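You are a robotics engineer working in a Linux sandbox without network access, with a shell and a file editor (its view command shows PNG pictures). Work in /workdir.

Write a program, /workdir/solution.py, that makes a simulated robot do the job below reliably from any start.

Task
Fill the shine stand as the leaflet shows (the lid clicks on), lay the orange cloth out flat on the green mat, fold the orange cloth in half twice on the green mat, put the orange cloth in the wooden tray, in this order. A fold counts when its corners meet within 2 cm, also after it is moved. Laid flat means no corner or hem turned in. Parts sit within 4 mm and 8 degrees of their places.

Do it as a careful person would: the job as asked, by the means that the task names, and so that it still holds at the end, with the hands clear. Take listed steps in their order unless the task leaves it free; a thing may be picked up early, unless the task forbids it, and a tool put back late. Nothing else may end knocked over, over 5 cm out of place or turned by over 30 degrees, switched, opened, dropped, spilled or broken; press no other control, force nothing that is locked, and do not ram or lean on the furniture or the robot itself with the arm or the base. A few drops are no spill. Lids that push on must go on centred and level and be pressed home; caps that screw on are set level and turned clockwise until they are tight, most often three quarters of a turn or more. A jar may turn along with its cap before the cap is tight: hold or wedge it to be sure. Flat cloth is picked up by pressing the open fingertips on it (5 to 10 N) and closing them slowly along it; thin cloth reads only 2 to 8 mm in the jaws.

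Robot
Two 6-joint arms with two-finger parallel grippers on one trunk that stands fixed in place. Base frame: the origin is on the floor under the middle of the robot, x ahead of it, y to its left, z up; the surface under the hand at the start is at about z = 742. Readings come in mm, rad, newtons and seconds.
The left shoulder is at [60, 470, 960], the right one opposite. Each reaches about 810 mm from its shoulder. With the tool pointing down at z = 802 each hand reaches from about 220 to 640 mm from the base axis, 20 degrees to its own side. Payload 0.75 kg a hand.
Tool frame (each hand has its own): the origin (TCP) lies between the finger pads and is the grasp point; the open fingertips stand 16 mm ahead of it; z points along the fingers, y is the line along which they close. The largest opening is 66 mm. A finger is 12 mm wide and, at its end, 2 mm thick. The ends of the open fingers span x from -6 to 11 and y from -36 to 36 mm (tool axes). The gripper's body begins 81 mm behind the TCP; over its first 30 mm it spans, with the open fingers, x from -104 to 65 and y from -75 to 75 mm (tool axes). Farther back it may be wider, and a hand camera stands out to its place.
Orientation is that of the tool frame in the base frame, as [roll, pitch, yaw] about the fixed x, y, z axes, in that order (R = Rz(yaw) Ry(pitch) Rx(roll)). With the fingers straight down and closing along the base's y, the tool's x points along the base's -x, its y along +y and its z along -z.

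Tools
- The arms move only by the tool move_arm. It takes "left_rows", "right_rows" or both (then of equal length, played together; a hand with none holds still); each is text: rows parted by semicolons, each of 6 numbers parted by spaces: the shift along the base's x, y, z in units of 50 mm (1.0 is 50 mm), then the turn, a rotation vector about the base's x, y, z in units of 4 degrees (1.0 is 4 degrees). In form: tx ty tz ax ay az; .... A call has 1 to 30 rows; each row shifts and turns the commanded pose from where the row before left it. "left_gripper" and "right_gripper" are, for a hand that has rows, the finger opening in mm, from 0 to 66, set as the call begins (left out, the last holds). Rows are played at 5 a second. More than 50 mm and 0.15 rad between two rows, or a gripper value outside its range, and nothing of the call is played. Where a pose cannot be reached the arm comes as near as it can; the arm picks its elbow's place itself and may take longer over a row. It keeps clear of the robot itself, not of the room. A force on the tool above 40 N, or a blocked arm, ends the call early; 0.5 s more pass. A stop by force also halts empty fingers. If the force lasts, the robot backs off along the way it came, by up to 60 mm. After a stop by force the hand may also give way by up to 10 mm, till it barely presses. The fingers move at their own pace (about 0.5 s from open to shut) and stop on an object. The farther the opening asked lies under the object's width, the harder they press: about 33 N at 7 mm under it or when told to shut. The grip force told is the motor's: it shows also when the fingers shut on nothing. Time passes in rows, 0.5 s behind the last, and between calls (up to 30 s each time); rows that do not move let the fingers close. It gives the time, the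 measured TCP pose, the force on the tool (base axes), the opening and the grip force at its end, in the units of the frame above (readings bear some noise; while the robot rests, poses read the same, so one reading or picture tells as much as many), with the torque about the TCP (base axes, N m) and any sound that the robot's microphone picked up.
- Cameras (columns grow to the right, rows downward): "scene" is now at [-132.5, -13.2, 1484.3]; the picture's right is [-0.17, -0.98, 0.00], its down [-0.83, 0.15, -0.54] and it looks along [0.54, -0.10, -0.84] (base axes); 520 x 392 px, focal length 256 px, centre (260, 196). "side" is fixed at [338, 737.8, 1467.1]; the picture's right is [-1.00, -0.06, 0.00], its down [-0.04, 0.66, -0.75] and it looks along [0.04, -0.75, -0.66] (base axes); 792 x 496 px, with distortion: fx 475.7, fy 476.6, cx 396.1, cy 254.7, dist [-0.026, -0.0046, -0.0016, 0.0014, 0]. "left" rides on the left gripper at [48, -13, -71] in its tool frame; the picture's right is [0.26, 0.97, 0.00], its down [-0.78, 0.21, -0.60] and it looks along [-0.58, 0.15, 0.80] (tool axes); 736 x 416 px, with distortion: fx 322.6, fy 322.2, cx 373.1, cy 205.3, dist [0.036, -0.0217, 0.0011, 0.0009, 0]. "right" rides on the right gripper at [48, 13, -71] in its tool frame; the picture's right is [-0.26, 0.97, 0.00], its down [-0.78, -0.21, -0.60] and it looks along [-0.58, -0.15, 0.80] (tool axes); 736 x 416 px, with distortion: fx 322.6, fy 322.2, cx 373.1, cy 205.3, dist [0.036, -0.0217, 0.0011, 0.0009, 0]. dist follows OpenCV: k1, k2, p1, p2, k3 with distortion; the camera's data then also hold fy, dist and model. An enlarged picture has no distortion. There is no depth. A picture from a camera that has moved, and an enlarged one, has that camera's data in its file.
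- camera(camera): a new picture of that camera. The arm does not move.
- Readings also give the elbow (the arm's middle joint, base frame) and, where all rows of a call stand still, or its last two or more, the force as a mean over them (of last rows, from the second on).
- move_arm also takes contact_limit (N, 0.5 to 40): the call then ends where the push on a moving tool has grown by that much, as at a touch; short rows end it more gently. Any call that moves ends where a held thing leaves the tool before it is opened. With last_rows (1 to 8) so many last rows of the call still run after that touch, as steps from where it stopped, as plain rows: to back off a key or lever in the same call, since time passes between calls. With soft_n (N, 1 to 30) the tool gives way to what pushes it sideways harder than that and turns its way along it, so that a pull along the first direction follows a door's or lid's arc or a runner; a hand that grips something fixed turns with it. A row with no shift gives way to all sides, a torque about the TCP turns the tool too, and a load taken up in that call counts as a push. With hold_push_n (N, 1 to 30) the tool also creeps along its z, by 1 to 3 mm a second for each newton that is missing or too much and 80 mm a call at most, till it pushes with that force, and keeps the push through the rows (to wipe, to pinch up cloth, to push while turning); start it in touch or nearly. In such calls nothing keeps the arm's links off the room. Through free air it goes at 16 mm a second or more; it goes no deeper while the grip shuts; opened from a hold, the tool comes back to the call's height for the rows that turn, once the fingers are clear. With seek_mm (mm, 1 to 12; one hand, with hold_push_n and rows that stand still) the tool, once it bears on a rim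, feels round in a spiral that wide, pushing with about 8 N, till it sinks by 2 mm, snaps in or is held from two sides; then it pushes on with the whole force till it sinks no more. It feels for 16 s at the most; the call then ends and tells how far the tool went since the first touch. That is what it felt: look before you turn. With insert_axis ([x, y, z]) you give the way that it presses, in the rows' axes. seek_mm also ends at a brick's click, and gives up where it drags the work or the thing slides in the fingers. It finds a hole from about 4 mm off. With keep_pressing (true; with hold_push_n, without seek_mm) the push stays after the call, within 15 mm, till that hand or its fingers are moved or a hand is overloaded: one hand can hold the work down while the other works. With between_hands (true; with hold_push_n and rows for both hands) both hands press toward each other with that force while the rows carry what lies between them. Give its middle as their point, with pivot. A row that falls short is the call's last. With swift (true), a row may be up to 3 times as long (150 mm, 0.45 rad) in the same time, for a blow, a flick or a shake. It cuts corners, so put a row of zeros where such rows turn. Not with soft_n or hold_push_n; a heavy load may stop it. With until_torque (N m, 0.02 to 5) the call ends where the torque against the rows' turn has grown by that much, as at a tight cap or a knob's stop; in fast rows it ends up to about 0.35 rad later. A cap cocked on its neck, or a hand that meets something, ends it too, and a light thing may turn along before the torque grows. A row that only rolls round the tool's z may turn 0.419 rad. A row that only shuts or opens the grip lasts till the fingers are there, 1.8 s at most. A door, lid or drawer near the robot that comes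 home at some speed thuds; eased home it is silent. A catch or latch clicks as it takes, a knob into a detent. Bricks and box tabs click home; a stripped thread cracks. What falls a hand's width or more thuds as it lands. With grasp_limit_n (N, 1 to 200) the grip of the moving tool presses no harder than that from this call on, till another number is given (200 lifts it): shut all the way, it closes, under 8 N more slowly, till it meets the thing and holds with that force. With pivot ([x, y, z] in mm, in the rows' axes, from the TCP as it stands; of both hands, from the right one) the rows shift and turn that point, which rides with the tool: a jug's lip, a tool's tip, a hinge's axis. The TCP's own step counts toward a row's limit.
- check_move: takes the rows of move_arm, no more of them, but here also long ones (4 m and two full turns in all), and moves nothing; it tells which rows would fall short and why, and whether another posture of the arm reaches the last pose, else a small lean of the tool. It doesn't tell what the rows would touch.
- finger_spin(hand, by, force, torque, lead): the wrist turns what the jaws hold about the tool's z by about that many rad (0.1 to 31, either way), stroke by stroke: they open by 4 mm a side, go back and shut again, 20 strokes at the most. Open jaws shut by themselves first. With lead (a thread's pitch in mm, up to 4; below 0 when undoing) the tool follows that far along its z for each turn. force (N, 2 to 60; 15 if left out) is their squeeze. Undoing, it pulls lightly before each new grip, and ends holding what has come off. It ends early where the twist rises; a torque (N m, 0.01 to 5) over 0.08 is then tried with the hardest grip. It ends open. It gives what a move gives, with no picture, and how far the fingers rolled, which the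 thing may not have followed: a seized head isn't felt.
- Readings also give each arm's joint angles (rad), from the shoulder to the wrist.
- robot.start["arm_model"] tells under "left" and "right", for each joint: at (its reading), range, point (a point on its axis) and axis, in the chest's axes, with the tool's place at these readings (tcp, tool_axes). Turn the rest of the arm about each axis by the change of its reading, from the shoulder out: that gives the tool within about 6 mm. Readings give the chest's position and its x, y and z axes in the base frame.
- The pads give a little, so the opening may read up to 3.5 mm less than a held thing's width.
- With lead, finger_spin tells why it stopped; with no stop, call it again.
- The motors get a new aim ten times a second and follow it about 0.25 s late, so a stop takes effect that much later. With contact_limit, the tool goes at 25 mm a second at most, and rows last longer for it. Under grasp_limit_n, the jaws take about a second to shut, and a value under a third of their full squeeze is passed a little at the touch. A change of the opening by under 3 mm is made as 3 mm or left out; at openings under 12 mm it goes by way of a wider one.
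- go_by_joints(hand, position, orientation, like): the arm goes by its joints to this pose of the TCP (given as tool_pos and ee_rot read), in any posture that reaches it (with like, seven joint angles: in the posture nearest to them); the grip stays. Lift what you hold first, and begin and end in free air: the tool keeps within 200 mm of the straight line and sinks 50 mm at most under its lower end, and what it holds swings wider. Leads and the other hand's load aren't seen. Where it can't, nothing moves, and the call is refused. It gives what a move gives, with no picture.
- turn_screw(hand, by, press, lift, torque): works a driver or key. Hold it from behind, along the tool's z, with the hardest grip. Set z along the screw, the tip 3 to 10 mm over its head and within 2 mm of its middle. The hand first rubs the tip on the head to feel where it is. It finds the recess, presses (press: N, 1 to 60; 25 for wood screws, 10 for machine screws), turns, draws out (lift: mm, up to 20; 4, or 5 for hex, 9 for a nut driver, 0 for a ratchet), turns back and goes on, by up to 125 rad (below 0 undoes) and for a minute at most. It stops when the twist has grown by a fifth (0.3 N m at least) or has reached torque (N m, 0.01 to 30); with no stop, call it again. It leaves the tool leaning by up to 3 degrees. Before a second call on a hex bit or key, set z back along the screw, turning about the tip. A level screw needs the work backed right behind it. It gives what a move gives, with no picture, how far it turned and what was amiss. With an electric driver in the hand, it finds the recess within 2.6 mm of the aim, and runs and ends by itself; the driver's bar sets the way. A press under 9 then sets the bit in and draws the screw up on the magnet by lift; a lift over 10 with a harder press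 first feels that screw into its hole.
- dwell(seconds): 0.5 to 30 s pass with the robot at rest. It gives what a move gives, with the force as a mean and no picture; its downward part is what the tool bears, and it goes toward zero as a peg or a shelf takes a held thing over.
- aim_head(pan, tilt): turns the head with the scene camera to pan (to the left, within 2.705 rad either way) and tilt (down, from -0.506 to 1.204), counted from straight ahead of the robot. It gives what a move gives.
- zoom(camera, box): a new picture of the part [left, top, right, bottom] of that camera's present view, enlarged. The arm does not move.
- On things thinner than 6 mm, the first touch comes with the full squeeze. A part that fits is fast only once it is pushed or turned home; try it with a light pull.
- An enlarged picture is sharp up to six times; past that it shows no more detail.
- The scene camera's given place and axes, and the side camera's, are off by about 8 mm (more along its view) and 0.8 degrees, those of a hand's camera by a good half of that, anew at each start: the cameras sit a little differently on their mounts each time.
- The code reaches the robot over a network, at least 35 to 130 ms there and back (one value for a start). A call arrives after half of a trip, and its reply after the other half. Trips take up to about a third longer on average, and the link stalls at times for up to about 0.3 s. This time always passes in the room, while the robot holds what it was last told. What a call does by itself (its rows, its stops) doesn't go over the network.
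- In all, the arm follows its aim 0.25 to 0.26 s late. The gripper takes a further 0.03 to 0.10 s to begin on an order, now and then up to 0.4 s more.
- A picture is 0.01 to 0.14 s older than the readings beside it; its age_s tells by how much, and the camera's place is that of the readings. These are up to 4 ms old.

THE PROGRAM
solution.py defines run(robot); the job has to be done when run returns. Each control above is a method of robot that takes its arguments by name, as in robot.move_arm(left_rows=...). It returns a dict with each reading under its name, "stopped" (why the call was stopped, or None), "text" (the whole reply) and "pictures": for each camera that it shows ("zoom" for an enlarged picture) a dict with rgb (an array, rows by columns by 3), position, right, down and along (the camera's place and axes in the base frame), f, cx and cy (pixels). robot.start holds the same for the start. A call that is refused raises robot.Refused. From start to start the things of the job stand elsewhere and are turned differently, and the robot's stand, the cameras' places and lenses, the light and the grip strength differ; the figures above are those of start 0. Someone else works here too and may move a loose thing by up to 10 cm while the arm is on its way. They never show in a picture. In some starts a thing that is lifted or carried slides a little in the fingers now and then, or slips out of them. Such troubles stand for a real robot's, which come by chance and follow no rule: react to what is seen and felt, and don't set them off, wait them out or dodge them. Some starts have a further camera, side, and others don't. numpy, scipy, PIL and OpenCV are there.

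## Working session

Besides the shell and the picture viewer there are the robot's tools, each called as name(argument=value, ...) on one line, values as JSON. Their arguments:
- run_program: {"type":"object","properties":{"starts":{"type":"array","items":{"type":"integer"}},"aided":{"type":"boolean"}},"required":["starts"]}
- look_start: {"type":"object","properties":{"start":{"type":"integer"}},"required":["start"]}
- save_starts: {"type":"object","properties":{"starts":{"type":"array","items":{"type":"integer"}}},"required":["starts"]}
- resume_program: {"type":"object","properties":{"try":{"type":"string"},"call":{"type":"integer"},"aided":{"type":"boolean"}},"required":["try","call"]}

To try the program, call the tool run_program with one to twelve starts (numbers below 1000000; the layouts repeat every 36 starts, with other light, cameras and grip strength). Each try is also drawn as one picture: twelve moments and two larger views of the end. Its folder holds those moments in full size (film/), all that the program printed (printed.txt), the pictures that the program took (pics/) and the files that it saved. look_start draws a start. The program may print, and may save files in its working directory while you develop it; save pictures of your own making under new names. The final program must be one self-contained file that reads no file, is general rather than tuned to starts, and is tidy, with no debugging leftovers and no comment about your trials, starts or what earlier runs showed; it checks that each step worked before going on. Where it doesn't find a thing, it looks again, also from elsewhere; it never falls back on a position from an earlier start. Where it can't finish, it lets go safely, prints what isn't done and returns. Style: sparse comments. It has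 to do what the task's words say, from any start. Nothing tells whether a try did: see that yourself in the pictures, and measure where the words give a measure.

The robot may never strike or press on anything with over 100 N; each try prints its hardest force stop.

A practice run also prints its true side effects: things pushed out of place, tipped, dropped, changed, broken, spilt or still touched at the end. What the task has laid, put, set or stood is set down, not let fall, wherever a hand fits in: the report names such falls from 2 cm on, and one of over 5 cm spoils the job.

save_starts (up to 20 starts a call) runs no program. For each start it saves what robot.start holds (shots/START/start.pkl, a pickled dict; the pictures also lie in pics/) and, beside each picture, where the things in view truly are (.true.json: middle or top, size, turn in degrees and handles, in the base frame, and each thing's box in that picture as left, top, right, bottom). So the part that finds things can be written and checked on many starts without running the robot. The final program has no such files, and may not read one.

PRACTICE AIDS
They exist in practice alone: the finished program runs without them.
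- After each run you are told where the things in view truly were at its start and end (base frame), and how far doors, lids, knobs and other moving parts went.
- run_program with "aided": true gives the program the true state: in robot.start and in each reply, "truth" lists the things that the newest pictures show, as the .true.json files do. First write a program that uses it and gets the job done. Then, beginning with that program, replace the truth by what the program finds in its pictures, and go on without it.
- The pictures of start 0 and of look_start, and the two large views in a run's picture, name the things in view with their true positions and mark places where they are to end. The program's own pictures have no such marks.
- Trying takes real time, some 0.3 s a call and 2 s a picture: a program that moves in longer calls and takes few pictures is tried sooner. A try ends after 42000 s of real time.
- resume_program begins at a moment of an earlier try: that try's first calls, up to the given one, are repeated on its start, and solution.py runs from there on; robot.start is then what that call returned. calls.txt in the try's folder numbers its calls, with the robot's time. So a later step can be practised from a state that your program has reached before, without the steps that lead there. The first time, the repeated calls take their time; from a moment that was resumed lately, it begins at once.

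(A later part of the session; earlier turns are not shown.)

```bash
cd /workdir && cat src/core.py
```

```text
import copy

import cv2
import numpy as np
from scipy import ndimage
from scipy.optimize import least_squares
from scipy.spatial.transform import Rotation

# ---------------------------------------------------------------- geometry (mm, rad)

UP = np.array([0.0, 0.0, 1.0])
TOOL_DOWN = np.diag([-1.0, 1.0, -1.0])
POSE_SCALE = np.array([1, 1, 1, 0.003, 0.003, 0.003])
MAT_Z = 742.0
TABLE_Z = MAT_Z - 2


def rot(vector):
    return cv2.Rodrigues(np.asarray(vector, float))[0]


def rotvec(matrix):
    return Rotation.from_matrix(matrix).as_rotvec()


def rot_y(angle):
    c, s = np.cos(angle), np.sin(angle)
    return np.array([[c, 0, s], [0, 1, 0], [-s, 0, c]])


def rot_z(angle):
    c, s = np.cos(angle), np.sin(angle)
    return np.array([[c, -s, 0], [s, c, 0], [0, 0, 1]])


def norm(vector):
    return np.linalg.norm(vector, axis=-1)


def unit(vector):
    vector = np.asarray(vector, float)
    return vector / (norm(vector)[..., None] + 1e-12)


def wrap(angle, period=2 * np.pi):
    return (angle + period / 2) % period - period / 2


def heading(vector):
    return np.arctan2(vector[1], vector[0])


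def towards(angle):
    return np.array([np.cos(angle), np.sin(angle), 0.0])


def at_height(point, z):
    return np.array([point[0], point[1], z], float)


def meet_level(origin, rays, z):
    return origin + rays * ((z - origin[2]) / np.minimum(rays[..., 2], -0.02))[..., None]


def segment(a, b, count):
    """Points along a line, and its direction at each."""
    a, b = np.array(a, float), np.array(b, float)
    steps = (np.arange(count)[:, None] + 0.5) / count
    return a + steps * (b - a), np.tile(unit(b - a), (count, 1))


def join(curves):
    return [np.concatenate(column) for column in zip(*curves)]


def rectangle(centre, half_x, half_y, count, trim=0.0):
    signs = np.array([[1, 1, 0], [-1, 1, 0], [-1, -1, 0], [1, -1, 0]])
    corners = centre + signs * [half_x, half_y, 0]
    return join(segment(a + trim * unit(b - a), b - trim * unit(b - a), count)
                for a, b in zip(corners, np.roll(corners, -1, 0)))


def circle(centre, radius, count):
    a = np.arange(count) * 2 * np.pi / count
    return (centre + radius * np.c_[np.cos(a), np.sin(a), 0 * a],
            np.c_[-np.sin(a), np.cos(a), 0 * a])


def box_distance(points, half, radius):
    """Signed distance in the plane from a rectangle that is grown by radius."""
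    out = np.abs(points[..., :2]) - half
    return norm(np.maximum(out, 0)) + np.minimum(out.max(-1), 0) - radius


class Pose:
    def __init__(self, position, axes=None):
        self.p = np.array(position, float)
        self.R = np.eye(3) if axes is None else axes

    def __matmul__(self, other):
        return Pose(self.apply(other.p), self.R @ other.R)

    def apply(self, points):
        return np.asarray(points, float) @ self.R.T + self.p

    def local(self, points):
        return (np.asarray(points, float) - self.p) @ self.R

    def inverse(self):
        return Pose(-self.p @ self.R, self.R.T)

    def shifted(self, shift):
        return Pose(self.p + shift, self.R)

    def moved(self, twist):
        return Pose(self.p + twist[:3], rot(twist[3:6]) @ self.R)

    def twist_to(self, other):
        return np.r_[other.p - self.p, rotvec(other.R @ self.R.T)]

    @property
    def yaw(self):
        return heading(self.R[:, 1]) - np.pi / 2


class Trouble(Exception):
    """A step that could not be done."""


# ---------------------------------------------------------------- pictures

class View:
    """A picture with the camera that took it."""

    def __init__(self, picture):
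        self.rgb = picture["rgb"]
        u, _, v = np.linalg.svd(np.c_[picture["right"], picture["down"], picture["along"]])
        self.pose = Pose(picture["position"], u @ v)
        self.focal = np.array([picture["f"], picture.get("fy", picture["f"])])
        self.centre = np.array([picture["cx"], picture["cy"]]) - 0.5
        self.dist = np.array(picture.get("dist", np.zeros(5)), float)
        self.size = np.array(self.rgb.shape[1::-1])
        self.hidden = np.zeros(self.rgb.shape[:2], np.uint8)

    def placed(self, pose):
        view = copy.copy(self)
        view.pose = pose
        return view

    def moved(self, twist):
        return self.placed(self.pose.moved(twist))

    def project(self, points):
        local = self.pose.local(points)
        depth = np.maximum(local[..., 2], 1e-3)
        x, y = local[..., 0] / depth, local[..., 1] / depth
        if self.dist.any():
            k1, k2, p1, p2, k3 = self.dist
            r = np.minimum(x * x + y * y, 2.2)
            gain = 1 + r * (k1 + r * (k2 + r * k3))
            a, b = np.clip(x, -2, 2), np.clip(y, -2, 2)
            x = x * gain + 2 * p1 * a * b + p2 * (r + 2 * a * a)
            y = y * gain + p1 * (r + 2 * b * b) + 2 * p2 * a * b
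        return np.stack([x, y], -1) * self.focal + self.centre

    def rays(self, pixels):
        flat = (np.asarray(pixels, float) - self.centre) / self.focal
        if self.dist.any():
            flat = cv2.undistortPoints(flat.reshape(-1, 1, 2), np.eye(3), self.dist).reshape(flat.shape)
        return np.concatenate([flat, np.ones(flat.shape[:-1] + (1,))], -1) @ self.pose.R.T

    def on_level(self, pixels, z):
        return meet_level(self.pose.p, self.rays(pixels), z)

    def inside(self, pixels, margin=0):
        return ((pixels >= margin) & (pixels <= self.size - 1 - margin)).all(-1)

    def scale(self, points):
        """Pixels to the millimetre."""
        return self.focal[0] / np.maximum(self.pose.local(points)[..., 2], 1.0)

    def across(self, points, tangents):
        """Pixels of points on a curve, and the curve's normals in the picture."""
        pixels = self.project(points)
        along = unit(self.project(points + 0.2 * tangents) - pixels)
        return pixels, np.c_[-along[:, 1], along[:, 0]]


def sample(image, pixels):
    shape = pixels.shape[:-1]
    grid = np.clip(pixels, -9999, 9999).reshape(-1, shape[-1], 2).astype(np.float32)
    values = cv2.remap(image, grid[..., 0], grid[..., 1], cv2.INTER_LINEAR, borderMode=cv2.BORDER_REPLICATE)
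    return values.reshape(shape + image.shape[2:])


def blur(image, sigma):
    return cv2.GaussianBlur(image.astype(np.float32), (0, 0), sigma)


def disc(radius):
    return cv2.getStructuringElement(cv2.MORPH_ELLIPSE, (2 * int(radius) + 1,) * 2)


def profiles(image, pixels, normals, offsets, spread=(0,)):
    """The image across a curve at each of its pixels, averaged a little along it."""
    along = np.c_[normals[:, 1], -normals[:, 0]][:, None]
    lines = pixels[:, None] + offsets[:, None] * normals[:, None]
    return np.mean([sample(image, lines + step * along) for step in spread], 0)


def peaks(scores, offsets):
    """Offset and height of the highest peak in each row."""
    best = np.clip(scores.argmax(1), 1, len(offsets) - 2)
    a, b, c = (scores[np.arange(len(scores)), best + k] for k in (-1, 0, 1))
    part = np.clip(0.5 * (a - c) / np.minimum(a - 2 * b + c, -1e-9), -1, 1)
    return offsets[best] + part * (offsets[1] - offsets[0]), np.where((b >= a) & (b >= c), b, 0)


def greenness(rgb):
    smooth = blur(rgb, 0.7) + 6
    red, green, blue = np.moveaxis(smooth, -1, 0)
    return (green - red - 2 * np.maximum(blue - 1.15 * green, 0)) / (green + red)


def largest_blob(mask):
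    count, labels, stats, _ = cv2.connectedComponentsWithStats(mask.astype(np.uint8))
    if count < 2:
        return np.zeros(mask.shape, np.uint8)
    return (labels == 1 + stats[1:, cv2.CC_STAT_AREA].argmax()).astype(np.uint8)


def outline(mask):
    contours = cv2.findContours(mask.astype(np.uint8), cv2.RETR_EXTERNAL, cv2.CHAIN_APPROX_NONE)[0]
    return max(contours, key=cv2.contourArea)[:, 0].astype(float)


def solve(residuals, start, scale, **options):
    """Robust least squares with steps sized by scale."""
    scale = np.asarray(scale, float)

    def jacobian(x):
        here = residuals(x)
        return np.array([(residuals(x + step) - here) / step.sum() for step in np.diag(scale * 0.1)]).T

    options = {"loss": "soft_l1", "max_nfev": 25, "xtol": 1e-4, "ftol": 1e-5, **options}
    return least_squares(residuals, start, jacobian, x_scale=scale, **options)


# ---------------------------------------------------------------- arms

UPPER_ARM, ELBOW_OFFSET, FOREARM, HAND = 305.85, 0.196, 300.0, 200.0
STIFFNESS = np.array([300e3, 300e3, 220e3, 100e3, 100e3, 30e3])  # N mm / rad
FINGERTIP = np.array([3.0, 0.0, 16.0])
# Calibration: joint zeros, camera shift and turn on its mount, shift of the shoulder.
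CALIBRATION_SPREAD = np.array([0.025, 0.01, 0.01, 0.05, 0.04, 0.05, 4, 4, 4, 0.008, 0.008, 0.008, 14, 14, 2.5])


class Arm:
    def __init__(self, side, start):
        self.side = side
        model = start["arm_model"][side]
        self.shoulder = np.round(np.add(model["point"][1], start["chest position"]))
        self.sense = np.sign(model["axis"][0][2])
        self.limits = np.delete(model["range"], 2, 0)
        self.calibration = np.zeros(15)
        # How far each joint's command has to lead it while it turns backward, and forward.
        self.lead = np.array([[-3, -26, -23, -4, -5, -8], [3, -4, 0, 4, 5, 8]]) / 1000
        self.drift = np.zeros(6)
        self.push = np.zeros(3)
        self.read(start)
        self.mount_as_read = self.reading.inverse() @ View(start["pictures"][side]).pose
        self.command = self.reading
        self.aim = self.pose

    def read(self, reply):
        axes = Rotation.from_euler("xyz", reply[self.side + "_ee_rot"]).as_matrix()
        self.reading = Pose(reply[self.side + "_tool_pos"], axes)
        self.cocked = reply[self.side + "_joint angles"][5] < 0  # the wrist is bent back
        self.joints = self.inverse(self.reading)
        self.opening = reply[self.side + "_opening"]
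        self.force = np.array(reply.get(self.side + "_mean force", reply[self.side + "_force"]))

    def chain(self, q):
        """Tool pose, and a point and the direction of each joint's axis."""
        waist = rot_z(self.sense * q[0])
        elbow = self.shoulder + waist @ rot_y(q[1] + ELBOW_OFFSET) @ UP * UPPER_ARM
        forearm = waist @ rot_y(q[1] + q[2]) @ rot_z(self.sense * q[3])
        wrist = elbow + forearm[:, 2] * FOREARM
        axes = forearm @ rot_y(q[4]) @ rot_z(self.sense * q[5])
        points = [self.shoulder, self.shoulder, elbow, wrist, wrist, wrist]
        directions = [self.sense * UP, waist[:, 1], waist[:, 1], self.sense * forearm[:, 2],
                      forearm[:, 1], self.sense * axes[:, 2]]
        return Pose(wrist + axes[:, 2] * HAND, axes), np.array(points), np.array(directions)

    def forward(self, q):
        return self.chain(q)[0]

    def inverse(self, pose):
        wrist = pose.p - pose.R[:, 2] * HAND - self.shoulder
        span = min(norm(wrist), UPPER_ARM + FOREARM - 0.01)
        lift = np.arccos((span ** 2 + UPPER_ARM ** 2 - FOREARM ** 2) / (2 * span * UPPER_ARM))
        bend = np.arccos((span ** 2 - UPPER_ARM ** 2 - FOREARM ** 2) / (2 * UPPER_ARM * FOREARM))
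        q0 = heading(wrist)
        q1 = np.arctan2(norm(wrist[:2]), wrist[2]) - lift - ELBOW_OFFSET
        q2 = bend + ELBOW_OFFSET
        m = (rot_z(q0) @ rot_y(q1 + q2)).T @ pose.R
        q3, q4, q5 = heading(m[:, 2]), np.arccos(np.clip(m[2, 2], -1, 1)), np.arctan2(m[2, 1], -m[2, 0])
        if self.cocked:
            q3, q4, q5 = wrap(q3 + np.pi), -q4, wrap(q5 + np.pi)
        return np.array([self.sense * q0, q1, q2, self.sense * q3, q4, self.sense * q5])

    def true_pose(self, q, calibration):
        return self.forward(q + calibration[:6]).shifted(calibration[12:])

    def mount(self, calibration):
        return self.mount_as_read.moved(calibration[6:12])

    def camera(self, q, calibration):
        return self.true_pose(q, calibration) @ self.mount(calibration)

    @property
    def pose(self):
        return self.true_pose(self.joints, self.calibration)

    def joints_for(self, pose):
        return self.inverse(pose.shifted(-self.calibration[12:])) - self.calibration[:6]

    def reaches(self, pose, margin=12.0):
        wrist = pose.p - pose.R[:, 2] * HAND - self.calibration[12:]
        return norm(wrist - self.shoulder) < UPPER_ARM + FOREARM - margin

    def overreach(self, wrists, ways):
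        """By about how many mm the wrist's places, with the tool along ways, lie beyond easy reach."""
        wrists = wrists - self.shoulder - self.calibration[12:]
        span, out = norm(wrists), unit(wrists * [1, 1, 0])
        lift = np.arccos(np.minimum(span / (UPPER_ARM + FOREARM), 1))
        pitch = np.arccos(wrists[..., 2] / span)
        forearm = out * np.sin(pitch + lift)[..., None] + UP * np.cos(pitch + lift)[..., None]
        bend = np.arccos(np.clip((forearm * ways).sum(-1), -1, 1))
        return np.max([0 * span, span - UPPER_ARM - FOREARM + 17, 200 * (0.2 - bend),
                       150 * (pitch - lift - ELBOW_OFFSET - self.calibration[1] - self.limits[1, 1] + 0.04)], 0)

    def can_take(self, pose):
        q = self.joints_for(pose)
        return (self.reaches(pose) and q[4] > 0.25
                and (q > self.limits[:, 0] + 0.08).all() and (q < self.limits[:, 1] - 0.08).all())

    def outward(self, point):
        return heading(np.asarray(point) - self.shoulder)

    def tool(self, point, yaw, lean=0.0):
        """The tool at point, turned by yaw, its fingers leaning away from the shoulder."""
        out = self.outward(point)
        return Pose(point, rot_z(out) @ rot_y(-lean) @ rot_z(yaw - out) @ TOOL_DOWN)

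    @property
    def home(self):
        return self.tool(self.shoulder + [230, 0, 70], 0.0)

    def easy_tool(self, point, yaw, lean=0.0):
        """Like tool, but leaning further where the arm would not reach."""
        while lean < 1.5 and not self.reaches(self.tool(point, yaw, lean), 25):
            lean += 0.03
        return self.tool(point, yaw, lean)

    def give(self, pose):
        """How far each joint yields to a force at the tool."""
        _, points, directions = self.chain(self.joints_for(pose))
        return np.cross(directions, pose.p - points) / STIFFNESS[:, None]

    def straining(self, pose, force):
        """The pose to aim at so as to push with force while held at pose."""
        return self.true_pose(self.joints_for(pose) + self.give(pose) @ force, self.calibration)

    def row(self, pose, push):
        """The next row, allowing for the sag, friction and give of the joints."""
        q, levers = self.joints_for(pose), self.give(pose)
        change = q - self.joints_for(self.aim) + levers @ (push - self.push)
        self.drift = np.clip(self.drift + change / 0.0015, -1, 1)
        backward, forward = self.lead[0] - [0, 0.02 * (np.sin(q[1]) - 0.2), 0, 0, 0, 0], self.lead[1]
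        lead = backward + (forward - backward) * (self.drift + 1) / 2
        twist = self.command.twist_to(self.forward(q + lead + levers @ push))
        twist /= max(1, norm(twist[:3]) / 49.5, norm(twist[3:]) / 0.148)
        self.command, self.aim, self.push = self.command.moved(twist), pose, push
        return " ".join("%.5f" % v for v in np.r_[twist[:3] / 50, np.degrees(twist[3:]) / 4])

    def learn(self):
        """Adapts the leads to what a move in free air fell short by."""
        miss = np.clip(self.joints_for(self.aim) - self.joints, -0.008, 0.008)
        self.lead += 0.45 * miss * np.array([self.drift < -0.7, self.drift > 0.7])

    def restart(self, command):
        self.aim, self.command, self.push, self.drift = self.pose, command, np.zeros(3), np.zeros(6)

    def line(self, start, goal, count):
        """Poses along a straight line; the tool turns the way that the wrist allows."""
        def split(pose):
            swing = np.cross(-UP, pose.R[:, 2])
            swing = unit(swing) * np.arccos(np.clip(-pose.R[2, 2], -1, 1))
            out = self.outward(pose.p)
            return np.r_[pose.p, swing, out + wrap(Pose(pose.p, rot(-swing) @ pose.R).yaw - out)]

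        a, b = split(start), split(goal)
        count = max(count, int(np.ceil(norm((b - a)[3:]) / 0.125)))
        return [Pose(v[:3], rot(v[3:6]) @ rot_z(v[6]) @ TOOL_DOWN) for v in np.linspace(a, b, count + 1)[1:]]


class Rig:
    """The robot, in a frame in which the mat lies level."""

    def __init__(self, robot):
        self.robot = robot
        self.left, self.right = self.arms = [Arm(side, robot.start) for side in ("left", "right")]
        self.head = None
        self.reply = robot.start
        self.snaps = 0

    def take(self, reply):
        self.reply = reply
        self.snaps += any(line.startswith("heard") and ("snap" in line or "click" in line)
                          for line in reply["text"].splitlines())
        for arm in self.arms:
            arm.read(reply)
        return reply

    def play(self, paths, grip=None, push=None, free=True, **options):
        """Plays equally long lists of poses; each hand's push (N) goes over to push on the way."""
        count = len(next(iter(paths.values())))
        pushes = {arm: np.linspace(arm.push, np.zeros(3) if push is None else push, count + 1)[1:] for arm in paths}
        for first in range(0, count, 30):
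            call = dict(options)
            for arm, poses in paths.items():
                rows = map(arm.row, poses[first:first + 30], pushes[arm][first:first + 30])
                call[arm.side + "_rows"] = ";".join(rows)
                if grip is not None:
                    call[arm.side + "_gripper"] = float(grip[arm] if isinstance(grip, dict) else grip)
            reply = self.take(self.robot.move_arm(**call))
            if reply["stopped"] or "out of reach" in reply["text"]:
                for arm in paths:
                    self.jump(arm, arm.pose.shifted(2 * UP), arm.cocked)
                return False
        if free and push is None:
            for arm in paths:
                arm.learn()
        return True

    def move(self, routes, step=40.0, rows=1, rest=0, **options):
        """Moves each hand through its list of poses in straight lines, step mm a row."""
        paths = {arm: [arm.aim] for arm in routes}
        for goals in zip(*routes.values()):
            legs = [(arm, paths[arm][-1], goal) for arm, goal in zip(routes, goals)]
            count = max(len(arm.line(a, b, max(rows, int(np.ceil(norm(b.p - a.p) / step))))) for arm, a, b in legs)
            for arm, a, b in legs:
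                paths[arm] += arm.line(a, b, count)
        return self.play({arm: path[1:] + path[-1:] * rest for arm, path in paths.items()}, **options)

    def settle(self, goals, tolerance=1.0, tries=4):
        """Corrects the hands in free air until they are at their goals."""
        for _ in range(tries):
            off = [arm for arm, goal in goals.items()
                   if norm(arm.pose.twist_to(goal) * [1, 1, 0.5, 50, 50, 20]) > tolerance]
            if not off:
                break
            for arm in off:
                arm.aim, arm.drift = arm.pose, np.zeros(6)
            self.move({arm: [goals[arm]] for arm in off}, step=10, rest=1)

    def jump(self, arm, pose, cocked=False):
        """An absolute move, after which the commanded pose is known."""
        arm.cocked = cocked
        q = arm.joints_for(pose) + arm.lead.mean(0)
        command = arm.forward(q)
        try:
            done = not self.take(self.robot.go_by_joints(
                hand=arm.side, position=command.p.tolist(), like=np.insert(q, 2, 0).tolist(),
                orientation=Rotation.from_matrix(command.R).as_euler("xyz").tolist()))["stopped"]
        except self.robot.Refused:
            done = False
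            arm.read(self.reply)
        arm.restart(command if done else arm.reading)
        return done

    def park(self, *arms):
        for arm in arms or self.arms:
            if arm.cocked:
                self.jump(arm, arm.home)
        self.move({arm: [arm.home] for arm in arms or self.arms})

    def head_view(self, point, radius):
        """An enlarged picture from the head that reaches radius mm to each side of point."""
        size = self.head.size
        half = np.minimum(radius * self.head.scale(point) * size / size[0], size / 2)
        centre = np.clip(self.head.project(point), half, size - half)
        box = [float(v) for v in np.r_[centre - half, centre + half]]
        return View(self.robot.zoom(camera="scene", box=box)["pictures"]["zoom"]).placed(self.head.pose)
```

```bash
cd /workdir && cat src/clothvis.py src/pair.py src/devlib.py dev/full_cloth.py dev/dry.py
```

```text
from core import *
from calib import *

# ---------------------------------------------------------------- seeing the cloth

CLOTH_WIDTH, CLOTH_LENGTH = 290.0, 350.0


def chroma(rgb):
    logs = np.log(blur(rgb, 0.8) + 8)
    return logs[..., :2] - logs[..., 1:]


def cloth_mask(view, mat):
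    """Orange on the mat, and where it goes on past the mat's edge."""
    pixels = np.stack(np.meshgrid(*map(np.arange, view.size)), -1)
    beyond = np.abs(mat.local(view.on_level(pixels, MAT_Z))[..., :2]).max(-1) - MAT_HALF
    tint = chroma(view.rgb)
    red, light = tint[..., 0], blur(view.rgb[..., 0], 0.8)
    sure = cv2.erode(largest_blob((beyond < -4) & (red > 0.2) & (tint[..., 1] > 0.25)), disc(3)) > 0
    if sure.sum() < 200:
        return None
    cloth, bright = np.median(red[sure]), np.median(light[sure])
    rim = (beyond > 4) & (beyond < 14) & (light > 0.4 * bright)
    wood = np.percentile(red[rim], 40) if rim.any() else 0.4 * cloth
    green = (beyond < -4) & (red < -0.2)
    dull = np.median(light[green]) if green.any() else 0.3 * bright
    on_mat = (beyond < -1.5) & (red > 0.08) & ((light > (bright + dull) / 2) | (red > 0.6 * cloth))
    off_mat = (beyond < 90) & (red > 0.3 * wood + 0.7 * cloth) & (light > 0.75 * bright)
    mask = cv2.morphologyEx((on_mat | off_mat).astype(np.uint8), cv2.MORPH_OPEN, disc(1))
    labels = cv2.connectedComponents(mask)[1]
    return ndimage.binary_fill_holes(labels == np.bincount(labels[sure & (mask > 0)]).argmax())


def even_outline(view, mask, z):
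    """The mask's outline at height z, anticlockwise, a point to the millimetre."""
    points = view.on_level(ndimage.gaussian_filter1d(outline(mask), 0.8, axis=0, mode="wrap"), z)
    if cv2.contourArea(points[:, :2].astype(np.float32), True) < 0:
        points = points[::-1]
    points = np.r_[points, points[:1]]
    run = np.r_[0, np.cumsum(norm(np.diff(points, axis=0)))]
    return np.stack([np.interp(np.arange(0, run[-1]), run, column) for column in points.T], -1)


class Corner:
    """A corner of an outline, from straight lines fitted to either side of it."""

    def __init__(self, edge, index, span=32):
        self.index = index
        lines = []
        for side in (-1, 1):
            points = edge[(index + side * np.arange(6, span)) % len(edge), :2]
            direction = np.linalg.svd(points - points.mean(0))[2][0]
            lines.append((points.mean(0), direction * np.sign(direction @ (points[-1] - points[0]))))
        (a, u), (b, v) = lines
        self.angle = np.arccos(np.clip(u @ v, -1, 1))
        self.inward = heading(u + v)
        meet = a + u * np.linalg.lstsq(np.c_[u, -v], b - a, rcond=None)[0][0]
        self.p = at_height(meet if norm(meet - edge[index, :2]) < 7 else edge[index], MAT_Z)
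        self.bluntness = norm(meet - edge[index, :2])


class ClothShape:
    def __init__(self, view, mask, z=MAT_Z + 2):
        self.view, self.mask = view, mask
        self.edge = edge = even_outline(view, mask, z)
        flat = edge[:, :2].astype(np.float32)
        self.area = cv2.contourArea(flat)
        moments = cv2.moments(flat)
        self.centre = np.array([moments["m10"] / moments["m00"], moments["m01"] / moments["m00"], MAT_Z])
        before, after = unit(edge - np.roll(edge, 16, 0)), unit(np.roll(edge, -16, 0) - edge)
        turn = np.arctan2(np.cross(before, after)[:, 2], (before * after).sum(1))
        sharp = (turn == ndimage.maximum_filter1d(turn, 31, mode="wrap")) & (turn > 0.8)
        self.corners = [Corner(edge, index) for index in np.flatnonzero(sharp)]

    def box(self):
        """The smallest box round the cloth: its pose, turned least from the base's axes, and its sides."""
        centre, size, angle = cv2.minAreaRect(self.edge[:, :2].astype(np.float32))
        yaw = wrap(np.radians(angle), np.pi / 2)
        swapped = abs(np.sin(np.radians(angle) - yaw)) > 0.5
        return Pose(at_height(centre, MAT_Z), rot_z(yaw)), np.array(size[::-1] if swapped else size)

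    def corner_toward(self, frame, way):
        return Corner(self.edge, (frame.local(self.edge)[:, :2] @ way).argmax())

    def square_corner(self, frame, way):
        """The corner toward way, from the edges' run a little farther off, where no crease stands up."""
        rough = Pose(self.corner_toward(frame, way).p, frame.R)
        x, y = (rough.local(self.edge)[:, :2] * way).T
        end, hem = (abs(y + 60) < 20) & (x > -35), (abs(x + 30) < 12) & (y > -25)
        if min(end.sum(), hem.sum()) < 10:
            return rough
        return rough @ Pose([way[0] * np.median(x[end]), way[1] * np.median(y[hem]), 0])

    def extremes(self):
        """The outermost corners: near left, near right, far right, far left."""
        return [self.corner_toward(self.box()[0], way) for way in ((-1, 1), (-1, -1), (1, -1), (1, 1))]

    def edge_at(self, frame, x):
        """The outline's point at x on the frame's +y side."""
        local = frame.local(self.edge)
        return at_height(frame.apply([x, (local[:, 1] - 9 * np.maximum(np.abs(local[:, 0] - x) - 5, 0)).max(), 0]), MAT_Z)

    def chord(self, frame, x, inset, other_inset):
        """Points at x, a little inside the outline on the frame's +y and -y side."""
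        turned = frame @ Pose(np.zeros(3), rot_z(np.pi))
        return self.edge_at(frame, x) - inset * frame.R[:, 1], self.edge_at(turned, -x) + other_inset * frame.R[:, 1]

    def still_in(self, view, mat):
        """Whether a new picture, in which the arms may hide much, has the outline in the same place."""
        outward = np.cross(unit(np.roll(self.edge, -6, 0) - np.roll(self.edge, 6, 0)), UP)
        points = np.array([self.edge - 4 * outward, self.edge + 4 * outward])
        points = points[:, np.abs(mat.local(points[1])[:, :2]).max(1) < MAT_HALF - 3]
        red = sample(chroma(view.rgb), view.project(points))[..., 0] * [[1], [-1]]
        log('still', (red > 0.25).sum(), (red < -0.25).sum())  # DEV
        return (red < -0.25).sum() < 25 + 0.05 * (red > 0.25).sum()


def see_cloth(rig, mat, point=None, radius=330, height=2):
    for _ in range(2):
        view = rig.head_view(mat.p - [25, 0, 0] if point is None else point, radius)
        mask = cloth_mask(view, mat)
        if mask is not None:
            return ClothShape(view, mask, MAT_Z + height)
        point, radius = None, 450
    raise Trouble("the cloth was not found on the mat")
from core import *
from clear import *

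# ---------------------------------------------------------------- two hands on one hem

TILTS, ROLLS = np.radians(np.arange(-78, 79, 2.0)), np.radians(np.arange(-78, 79, 2.0))


def lean_costs(arm, tip, frame, side, tilt, roll):
    """For each tilt along the hem, the cost of the best lean across it with which the arm reaches tip."""
    tilts, rolls = np.meshgrid(TILTS, ROLLS, indexing="ij")
    back = np.stack([np.cos(tilts) * np.sin(rolls), np.sin(tilts), np.cos(tilts) * np.cos(rolls)], -1) @ frame.R.T
    excess = arm.overreach(tip + (HAND + FINGERTIP[2]) * back, -back)
    level = 400 if tip[2] < MAT_Z + 8 else 1
    weights = (1, level) if side % 2 else (level, 1)
    cost = weights[0] * (tilts - tilt) ** 2 + weights[1] * (rolls - roll) ** 2 + 10 * excess
    return cost.min(1), ROLLS[cost.argmin(1)]


def finger_pose(frame, tip, side, tilt, roll):
    """The tool with its fingertips at tip and its bracket turned by side right angles from the frame's x."""
    axes = frame.R @ rot_y(roll) @ rot([-tilt, 0, 0]) @ rot_z(side * np.pi / 2) @ TOOL_DOWN
    return Pose(tip - axes @ FINGERTIP + 6 * abs(axes[2, 0]) * UP, axes)


def hand_at(arm, frame, spot, side, roll=0.0, tilt=0.0):
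    tip = frame.apply(spot)
    costs, rolls = lean_costs(arm, tip, frame, side, tilt, roll)
    return finger_pose(frame, tip, side, TILTS[costs.argmin()], rolls[costs.argmin()])


def hands_at(arms, frame, spots, roll=0.0, sides=(1, -1), tilts=(0, 0)):
    """Poses for the hands on the frame's +y and -y side, leaning no more than reach and room ask."""
    tips = frame.apply(spots)
    height = tips[:, 2].min() - MAT_Z
    (first, rolls_a), (second, rolls_b) = (lean_costs(arm, tip, frame, side, tilt, roll)
                                           for arm, tip, side, tilt in zip(arms, tips, sides, tilts))
    a, b = np.meshgrid(TILTS, TILTS, indexing="ij")
    room = norm(tips[0] - tips[1]) * np.cos((a + b) / 2) + np.where(a > b, 90, 220) * (a - b) - 146
    room -= 45 * (sides[0] == sides[1])
    grazing = np.maximum(np.maximum(a, -b) - 0.55 - height / 150, 0)
    i, j = np.unravel_index((first[:, None] + second + 0.02 * np.maximum(-room, 0) + 50 * grazing).argmin(), a.shape)
    return {arms[0]: finger_pose(frame, tips[0], sides[0], TILTS[i], rolls_a[i]),
            arms[1]: finger_pose(frame, tips[1], sides[1], TILTS[j], rolls_b[j])}
import os,pickle,time,sys
from core import *
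np.set_printoptions(precision=1,suppress=True,linewidth=190)
class Proxy:
    "records every call, for offline work"
    def __init__(s,robot): s._r=robot; s.start=robot.start; s.Refused=robot.Refused; s.calls=[]; s.truth={t['name']:t for t in robot.start.get('truth',[])}
    def __getattr__(s,n):
        f=getattr(s._r,n)
        def g(**k):
            try: r=f(**k)
            except s.Refused as e: log('REFUSED',len(s.calls),n,e); raise
            s.calls.append((n,k,r))
            if r.get('pictures'): s.truth.update({t['name']:t for t in r.get('truth',[])})
            if r['stopped']: log('STOPPED',len(s.calls),r['stopped'])
            if not r.get('pictures'):
                for l in r['text'].split('\n'):
                    if not l.startswith(('t:','left_','right_','left joints','right joints','chest','head pan','stops so far')) and l.strip() and l!=r['stopped']: log('TEXT',len(s.calls),l[:200])
            return r
        return g
_f=None
def log(*a,**k):
    global _f
    if _f is None: _f=open('log.txt','w')
    print(*a,file=_f,flush=True,**k)
def save_state(rig,name,**extra):
    r=rig.robot; rig.robot=None
    pickle.dump((rig,extra),open(name+'.pkl','wb')); rig.robot=r; log('state',name,'at call',len(r.calls))
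def load_state(robot,path):
    rig,extra=pickle.load(open(path,'rb')); rig.robot=robot; rig.snaps=0; return rig,extra
def cloth_truth(rig,mat,tag=''):
    v=rig.head_view(mat.p-[25,0,0],310); t=rig.robot.truth['orange cloth']; c=np.array(t['own_corners'])
    log(tag,len(rig.robot.calls),'cloth',(c-at_height(mat.p,0)).astype(int).tolist(),t['lies_open'],t['top_z'],'sides',norm(c-np.roll(c,-1,0)))
    return c
def peek(rig,p,r=150):
    if 'side' not in SIDE: return
    v=SIDE['side']; c=v.project(p); h=r*v.scale(p)*np.array([1,.63])
    rig.robot.zoom(camera='side',box=[float(x) for x in np.r_[c-h,c+h]])
SIDE={}
def side_init(rig):
    try: SIDE['side']=View(rig.robot.camera(camera='side')['pictures']['side'])
    except Exception as e: log('no side',e)
S6=[1,1,1,57,57,57]
def st(rig,tag,*arms):
    log(tag,len(rig.robot.calls),*['%s %.1f %.1f %.1f F%d %d %d o%.1f'%(a.side[0],*a.aim.twist_to(a.pose)[:3],*a.force.round(),a.opening) for a in arms or rig.arms])
def begin(robot):
    from calib import find_mat,calibrate_hands
    robot=Proxy(robot); rig=Rig(robot); path='/workdir/cache/%d.pkl'%start_no()
    if os.path.exists(path):
        old,ex=pickle.load(open(path,'rb')); mat,tm=ex['mat'],ex['true_mat']; rig.head=old.head
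        for a,b in zip(rig.arms,old.arms): a.calibration=b.calibration; a.lead=b.lead
        for arm in rig.arms: rig.jump(arm,arm.home)
        rig.take(robot.aim_head(pan=-0.06,tilt=0.88)); rig.take(robot.dwell(seconds=.5))
        from calib import fit_grid
        rig.head=rig.head.placed(fit_grid(rig.head_view(mat.p-[25,0,0],310),mat,(8,4,2))[0].pose)
    else:
        for arm in rig.arms: rig.jump(arm,arm.home)
        mat=find_mat(rig); tm=np.array(robot.truth['green mat']['top'])
        calibrate_hands(rig,mat); rig.park(); save_state(rig,'cal',mat=mat,true_mat=tm)
    from calib import recentre
    mat=recentre(rig,mat); side_init(rig); TM.append(tm)
    return rig,mat
TM=[]
def resume(robot,path):
    rig,ex=load_state(Proxy(robot),'/workdir/runs/'+path+'.pkl'); TM.append(ex['true_mat']); side_init(rig); return rig,ex['mat']
def checkpoint(rig,mat,name): save_state(rig,name,mat=mat,true_mat=TM[0])
def start_no(): return int(os.getcwd().split('start')[-1].split('_')[0])
def ctruth(rig,tag=''):
    t=rig.robot.truth.get('orange cloth')
    if not t or not TM: return
    c=np.array(t['own_corners'])-TM[0]
    log(tag,len(rig.robot.calls),'TRUE',c.astype(int).tolist(),t['lies_open'],t['top_z'],'sides',norm(c-np.roll(c,-1,0)))
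    return c
NAMES={'wax tin':'small wax tin','tin lid':'blue tin lid','bottle':'white lotion bottle','dauber':'dauber','brush':'red shine brush'}
def ptruth(rig,mat,kind,pose):
    t=rig.robot.truth.get(NAMES[kind.name])
    if not t or not TM: return ''
    return 'TRUE %.1f %.1f %.1f t%d'%(*(mat.apply(np.array(t['centre'])-TM[0])-pose.apply([0,0,kind.height/2])),t['tilt'])
KEPT=[]
def keep(name,*a):
    KEPT.append(name); pickle.dump(a,open('k%02d %s.pkl'%(len(KEPT),name),'wb'))

_play=Rig.play
def _checked(self,paths,**k):
    from clear import hand_points,Solid
    from scipy.spatial import cKDTree
    P=hand_points(40); B=Solid(Pose([-120,0,0]),(300,700),0,870); n=len(next(iter(paths.values()))); gap=body=stand=999
    for i in list(range(0,n,2))+[n-1]:
        a,b=[(paths[x][i] if x in paths else x.aim).apply(P) for x in self.arms]
        gap=min(gap,cKDTree(a).query(b[::2],distance_upper_bound=60)[0].min()); body=min(body,B.distance(a).min(),B.distance(b).min())
        if VS: stand=min(stand,*[S.distance(np.r_[a,b]).min() for S in VS])
    if gap<8 or body<5 or stand<15: log('TEXT close',len(self.robot.calls),'gap %.0f body %.0f stand %.0f'%(gap,body,stand))
    return _play(self,paths,**k)
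Rig.play=_checked
def spread(c,n):
    if c is None: return ''
    d=c[:,None]-c[None]
    if n==1: d=np.array([c[3]-c[0],c[2]-c[1]])
    return 'xy %.0f 3d %.0f'%(norm(d[...,:2]).max(),norm(d).max())+(' %s'%d.astype(int).tolist() if n==1 else '')
def snap(rig,name,point,radius):
    v=rig.head_view(point,radius); cv2.imwrite('v_%s.png'%name,v.rgb[...,::-1]); return v
def sidesnap(rig,name,p,r):
    if 'side' not in SIDE: return
    v=SIDE['side']; c=v.project(p); h=r*v.scale(p)*np.array([1,.63])
    cv2.imwrite('v_%s.png'%name,rig.robot.zoom(camera='side',box=[float(x) for x in np.r_[c-h,c+h]])['pictures']['zoom']['rgb'][...,::-1])

def true_corners(f): return f.mat.apply(np.array(f.rig.robot.truth['orange cloth']['own_corners'])-TM[0])
def I(v): return str(np.round(v).astype(int).tolist()).replace(' ','')
def note(f,name,shape,F,pts=()):
    cv2.imwrite('v_%s.png'%name,shape.view.rgb[...,::-1]); c=true_corners(f); keep(name,shape.view,f.mat,F,c)
    log('NOTE',name,'FL,FR,NR,NL',I(F.local(c)),'seen',I(F.local(pts)[:,:2]) if len(pts) else '')

VS=[]
def virtual_stand(mat):
    from things import BOTTLE_POCKET,BUSH,TIN_POCKET,SLOT
    from clear import Solid,post
    S=mat@Pose([25.5,325,0])
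    VS[:]=[Solid(S,(65,90),0,758),post(S.apply([*BOTTLE_POCKET,0]),16,818),post(S.apply([*BUSH,0]),13,854),post(S.apply([*TIN_POCKET,0]),27,782),Solid(S@Pose([*SLOT,0]),(17,55),0,780)]
def again(f,step,s):
    from cloth import Mishap
    for k in range(3):
        try: return step(s)
        except Mishap as e:
            log('TROUBLE',step.__name__,e)
            if 'pinch' not in str(e) and 'moved' not in str(e): raise
            f.rig.move({a:[a.aim.shifted(-UP*15*(a.opening<15))] for a in f.rig.arms},step=10)
            f.rig.move({a:[a.aim.shifted(UP*110)] for a in f.rig.arms},grip=40,step=15); f.rig.park(); s=f.see()
    raise Trouble('gave up')

def away(rig):
    "fewer things in view at the end"
    rig.robot.aim_head(pan=-2.6,tilt=-.4)
    if min(a.opening for a in rig.arms)>15: rig.move({a:[a.tool(a.shoulder+[420,0,330],0,1.5)] for a in rig.arms})
Arm.cocked=False
import sys; sys.path.insert(0,'/workdir/src')
from cloth import *
V={}
def run(robot):
    P.update(V.get(start_no(),{}))
    try:
        rig,mat=begin(robot); virtual_stand(mat); f=Folding(rig,mat); s=f.see()
        s=again(f,f.spread,s); note(f,'flat',s,mat); checkpoint(rig,mat,'flat')
        s=again(f,f.fold_once,s); note(f,'fold1',s,mat); log('RESULT f1',spread(true_corners(f),1)); checkpoint(rig,mat,'fold1')
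        s=again(f,f.turn,s); note(f,'turn',s,mat); checkpoint(rig,mat,'turn')
        s=again(f,f.fold_again,s)
        note(f,'fold2',s,f.place); log('RESULT f2',spread(true_corners(f),2),I(f.place.local(true_corners(f)))); checkpoint(rig,mat,'fold2')
        s=again(f,f.face_tray,s); note(f,'face',s,mat); log('RESULT face',spread(true_corners(f),2)); checkpoint(rig,mat,'face')
        again(f,f.stow,s)
    except Trouble as e: log('TROUBLE',e)
    away(rig)
"kinematic dry run of Folding steps"
import sys,pickle; sys.path.insert(0,'/workdir/src')
import cloth,devlib
from cloth import *
from scipy.spatial import cKDTree
np.set_printoptions(precision=2)
B=Solid(Pose([-120,0,0]),(300,700),0,870)
class Poly(ClothShape):
    def __init__(s,pts):
        p=np.array([at_height(q,MAT_Z) for q in pts]+[at_height(pts[0],MAT_Z)]); run=np.r_[0,np.cumsum(norm(np.diff(p,axis=0)))]
        s.edge=np.stack([np.interp(np.arange(0,run[-1]),run,c) for c in p.T],-1); s.centre=s.edge.mean(0); s.corners=s.extremes(); s.view=type('V',(),dict(pose=Pose([-132,-13,1484])))
    def still_in(s,*a): return True
def setup(path='047_start2/turn',verbose=False):
    rig,ex=pickle.load(open('/workdir/runs/%s.pkl'%path,'rb')); mat=ex['mat']; virtual_stand(mat); n=[0]
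    def play(self,paths,grip=None,**k):
        n[0]+=1; out=[]; line=[f for f in __import__('inspect').stack() if f.frame.f_locals.get('self').__class__.__name__=='Folding'][0].lineno
        for a,ps in paths.items():
            if grip is not None: a.opening=max(3,grip[a] if isinstance(grip,dict) else grip)
            q=np.array([a.joints_for(p) for p in [a.aim]+ps]); m=np.minimum(q-a.limits[:,0],a.limits[:,1]-q).min(0)
            span=max(norm(p.p-p.R[:,2]*HAND-a.shoulder-a.calibration[12:]) for p in ps)
            if m.min()<.03 or verbose: out.append('%s j%d margin %.2f'%(a.side,m.argmin()+1,m.min()))
            if np.abs(q[:,4]).min()<.25: out.append('%s singular %.2f'%(a.side,np.abs(q[:,4]).min()))
            if np.abs(np.diff(q,axis=0)).max()>.4: out.append('%s step %.2f'%(a.side,np.abs(np.diff(q,axis=0)).max()))
            if span>597: out.append('%s span %.0f'%(a.side,span))
        c=[]
        for i in range(len(ps)):
            l,r=[(paths[a][i] if a in paths else a.aim).apply(hand_points(a.opening)) for a in self.arms]; b=np.r_[l,r]
            c.append([cKDTree(l).query(r,distance_upper_bound=99)[0].min(),B.distance(b).min(),min(S.distance(b).min() for S in VS),b[:,2].min()-MAT_Z])
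        for name,v,lim in zip(('gap','body','stand','low'),np.min(c,0),(8,0,20,-3)):
            if v<lim or verbose: out.append('%s %.0f'%(name,v))
        if out: print('line',line,*out,sep='  ')
        for a,ps in paths.items(): a.aim=ps[-1]; a.joints=a.joints_for(ps[-1])
        return True
    def jump(self,a,pose,cocked=False): a.cocked=cocked; a.aim=pose; a.joints=a.joints_for(pose); return play(self,{a:[pose]})
    Rig.play=play; Rig.jump=jump; Rig.head_view=lambda *a:None
    for k in ('note','snap','st','log','sidesnap','keep'): setattr(cloth,k,lambda *a,**k:None)
    cloth.true_corners=lambda f:f.right.pose.apply(np.tile([3,0,-18.],(4,1)))
    Folding.dev=lambda *a,**k:None
    return Folding(rig,mat)
def rect(x,y,w,h): return Poly([(x,y),(x+w,y),(x+w,y+h),(x,y+h)])
if __name__=='__main__':
    P.update(eval('dict(%s)'%(sys.argv[1:] or [''])[0]))
    for mx in P.get('mx',(445,545)):
      for my in P.get('my',(-100,-150,-200)):
        print('MAT',mx,my); f=setup(verbose=P.get('v')); f.mat=Pose([mx,my,MAT_Z]); virtual_stand(f.mat); y=.5*my-80
        seq=iter([None,Poly([(373,y-8),(668,y),(668,y+175),(448,y+135)]),rect(352,y+4,300,160),rect(370,min(y+12,my-25)-25,150,175),None,None]); f.see=lambda *a:next(seq)
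        f.turn(rect(277,min(-60,my+50)-150,175,300))
        f.fold_again(rect(376,y,305,175))
        f.find_tray=lambda:f.mat@Pose([-30,-350,0]); f.face_tray(rect(370,min(y+12,my-25)-25,155,178)); f.stow(rect(mx-30-89,my-65-77,178,155))
```

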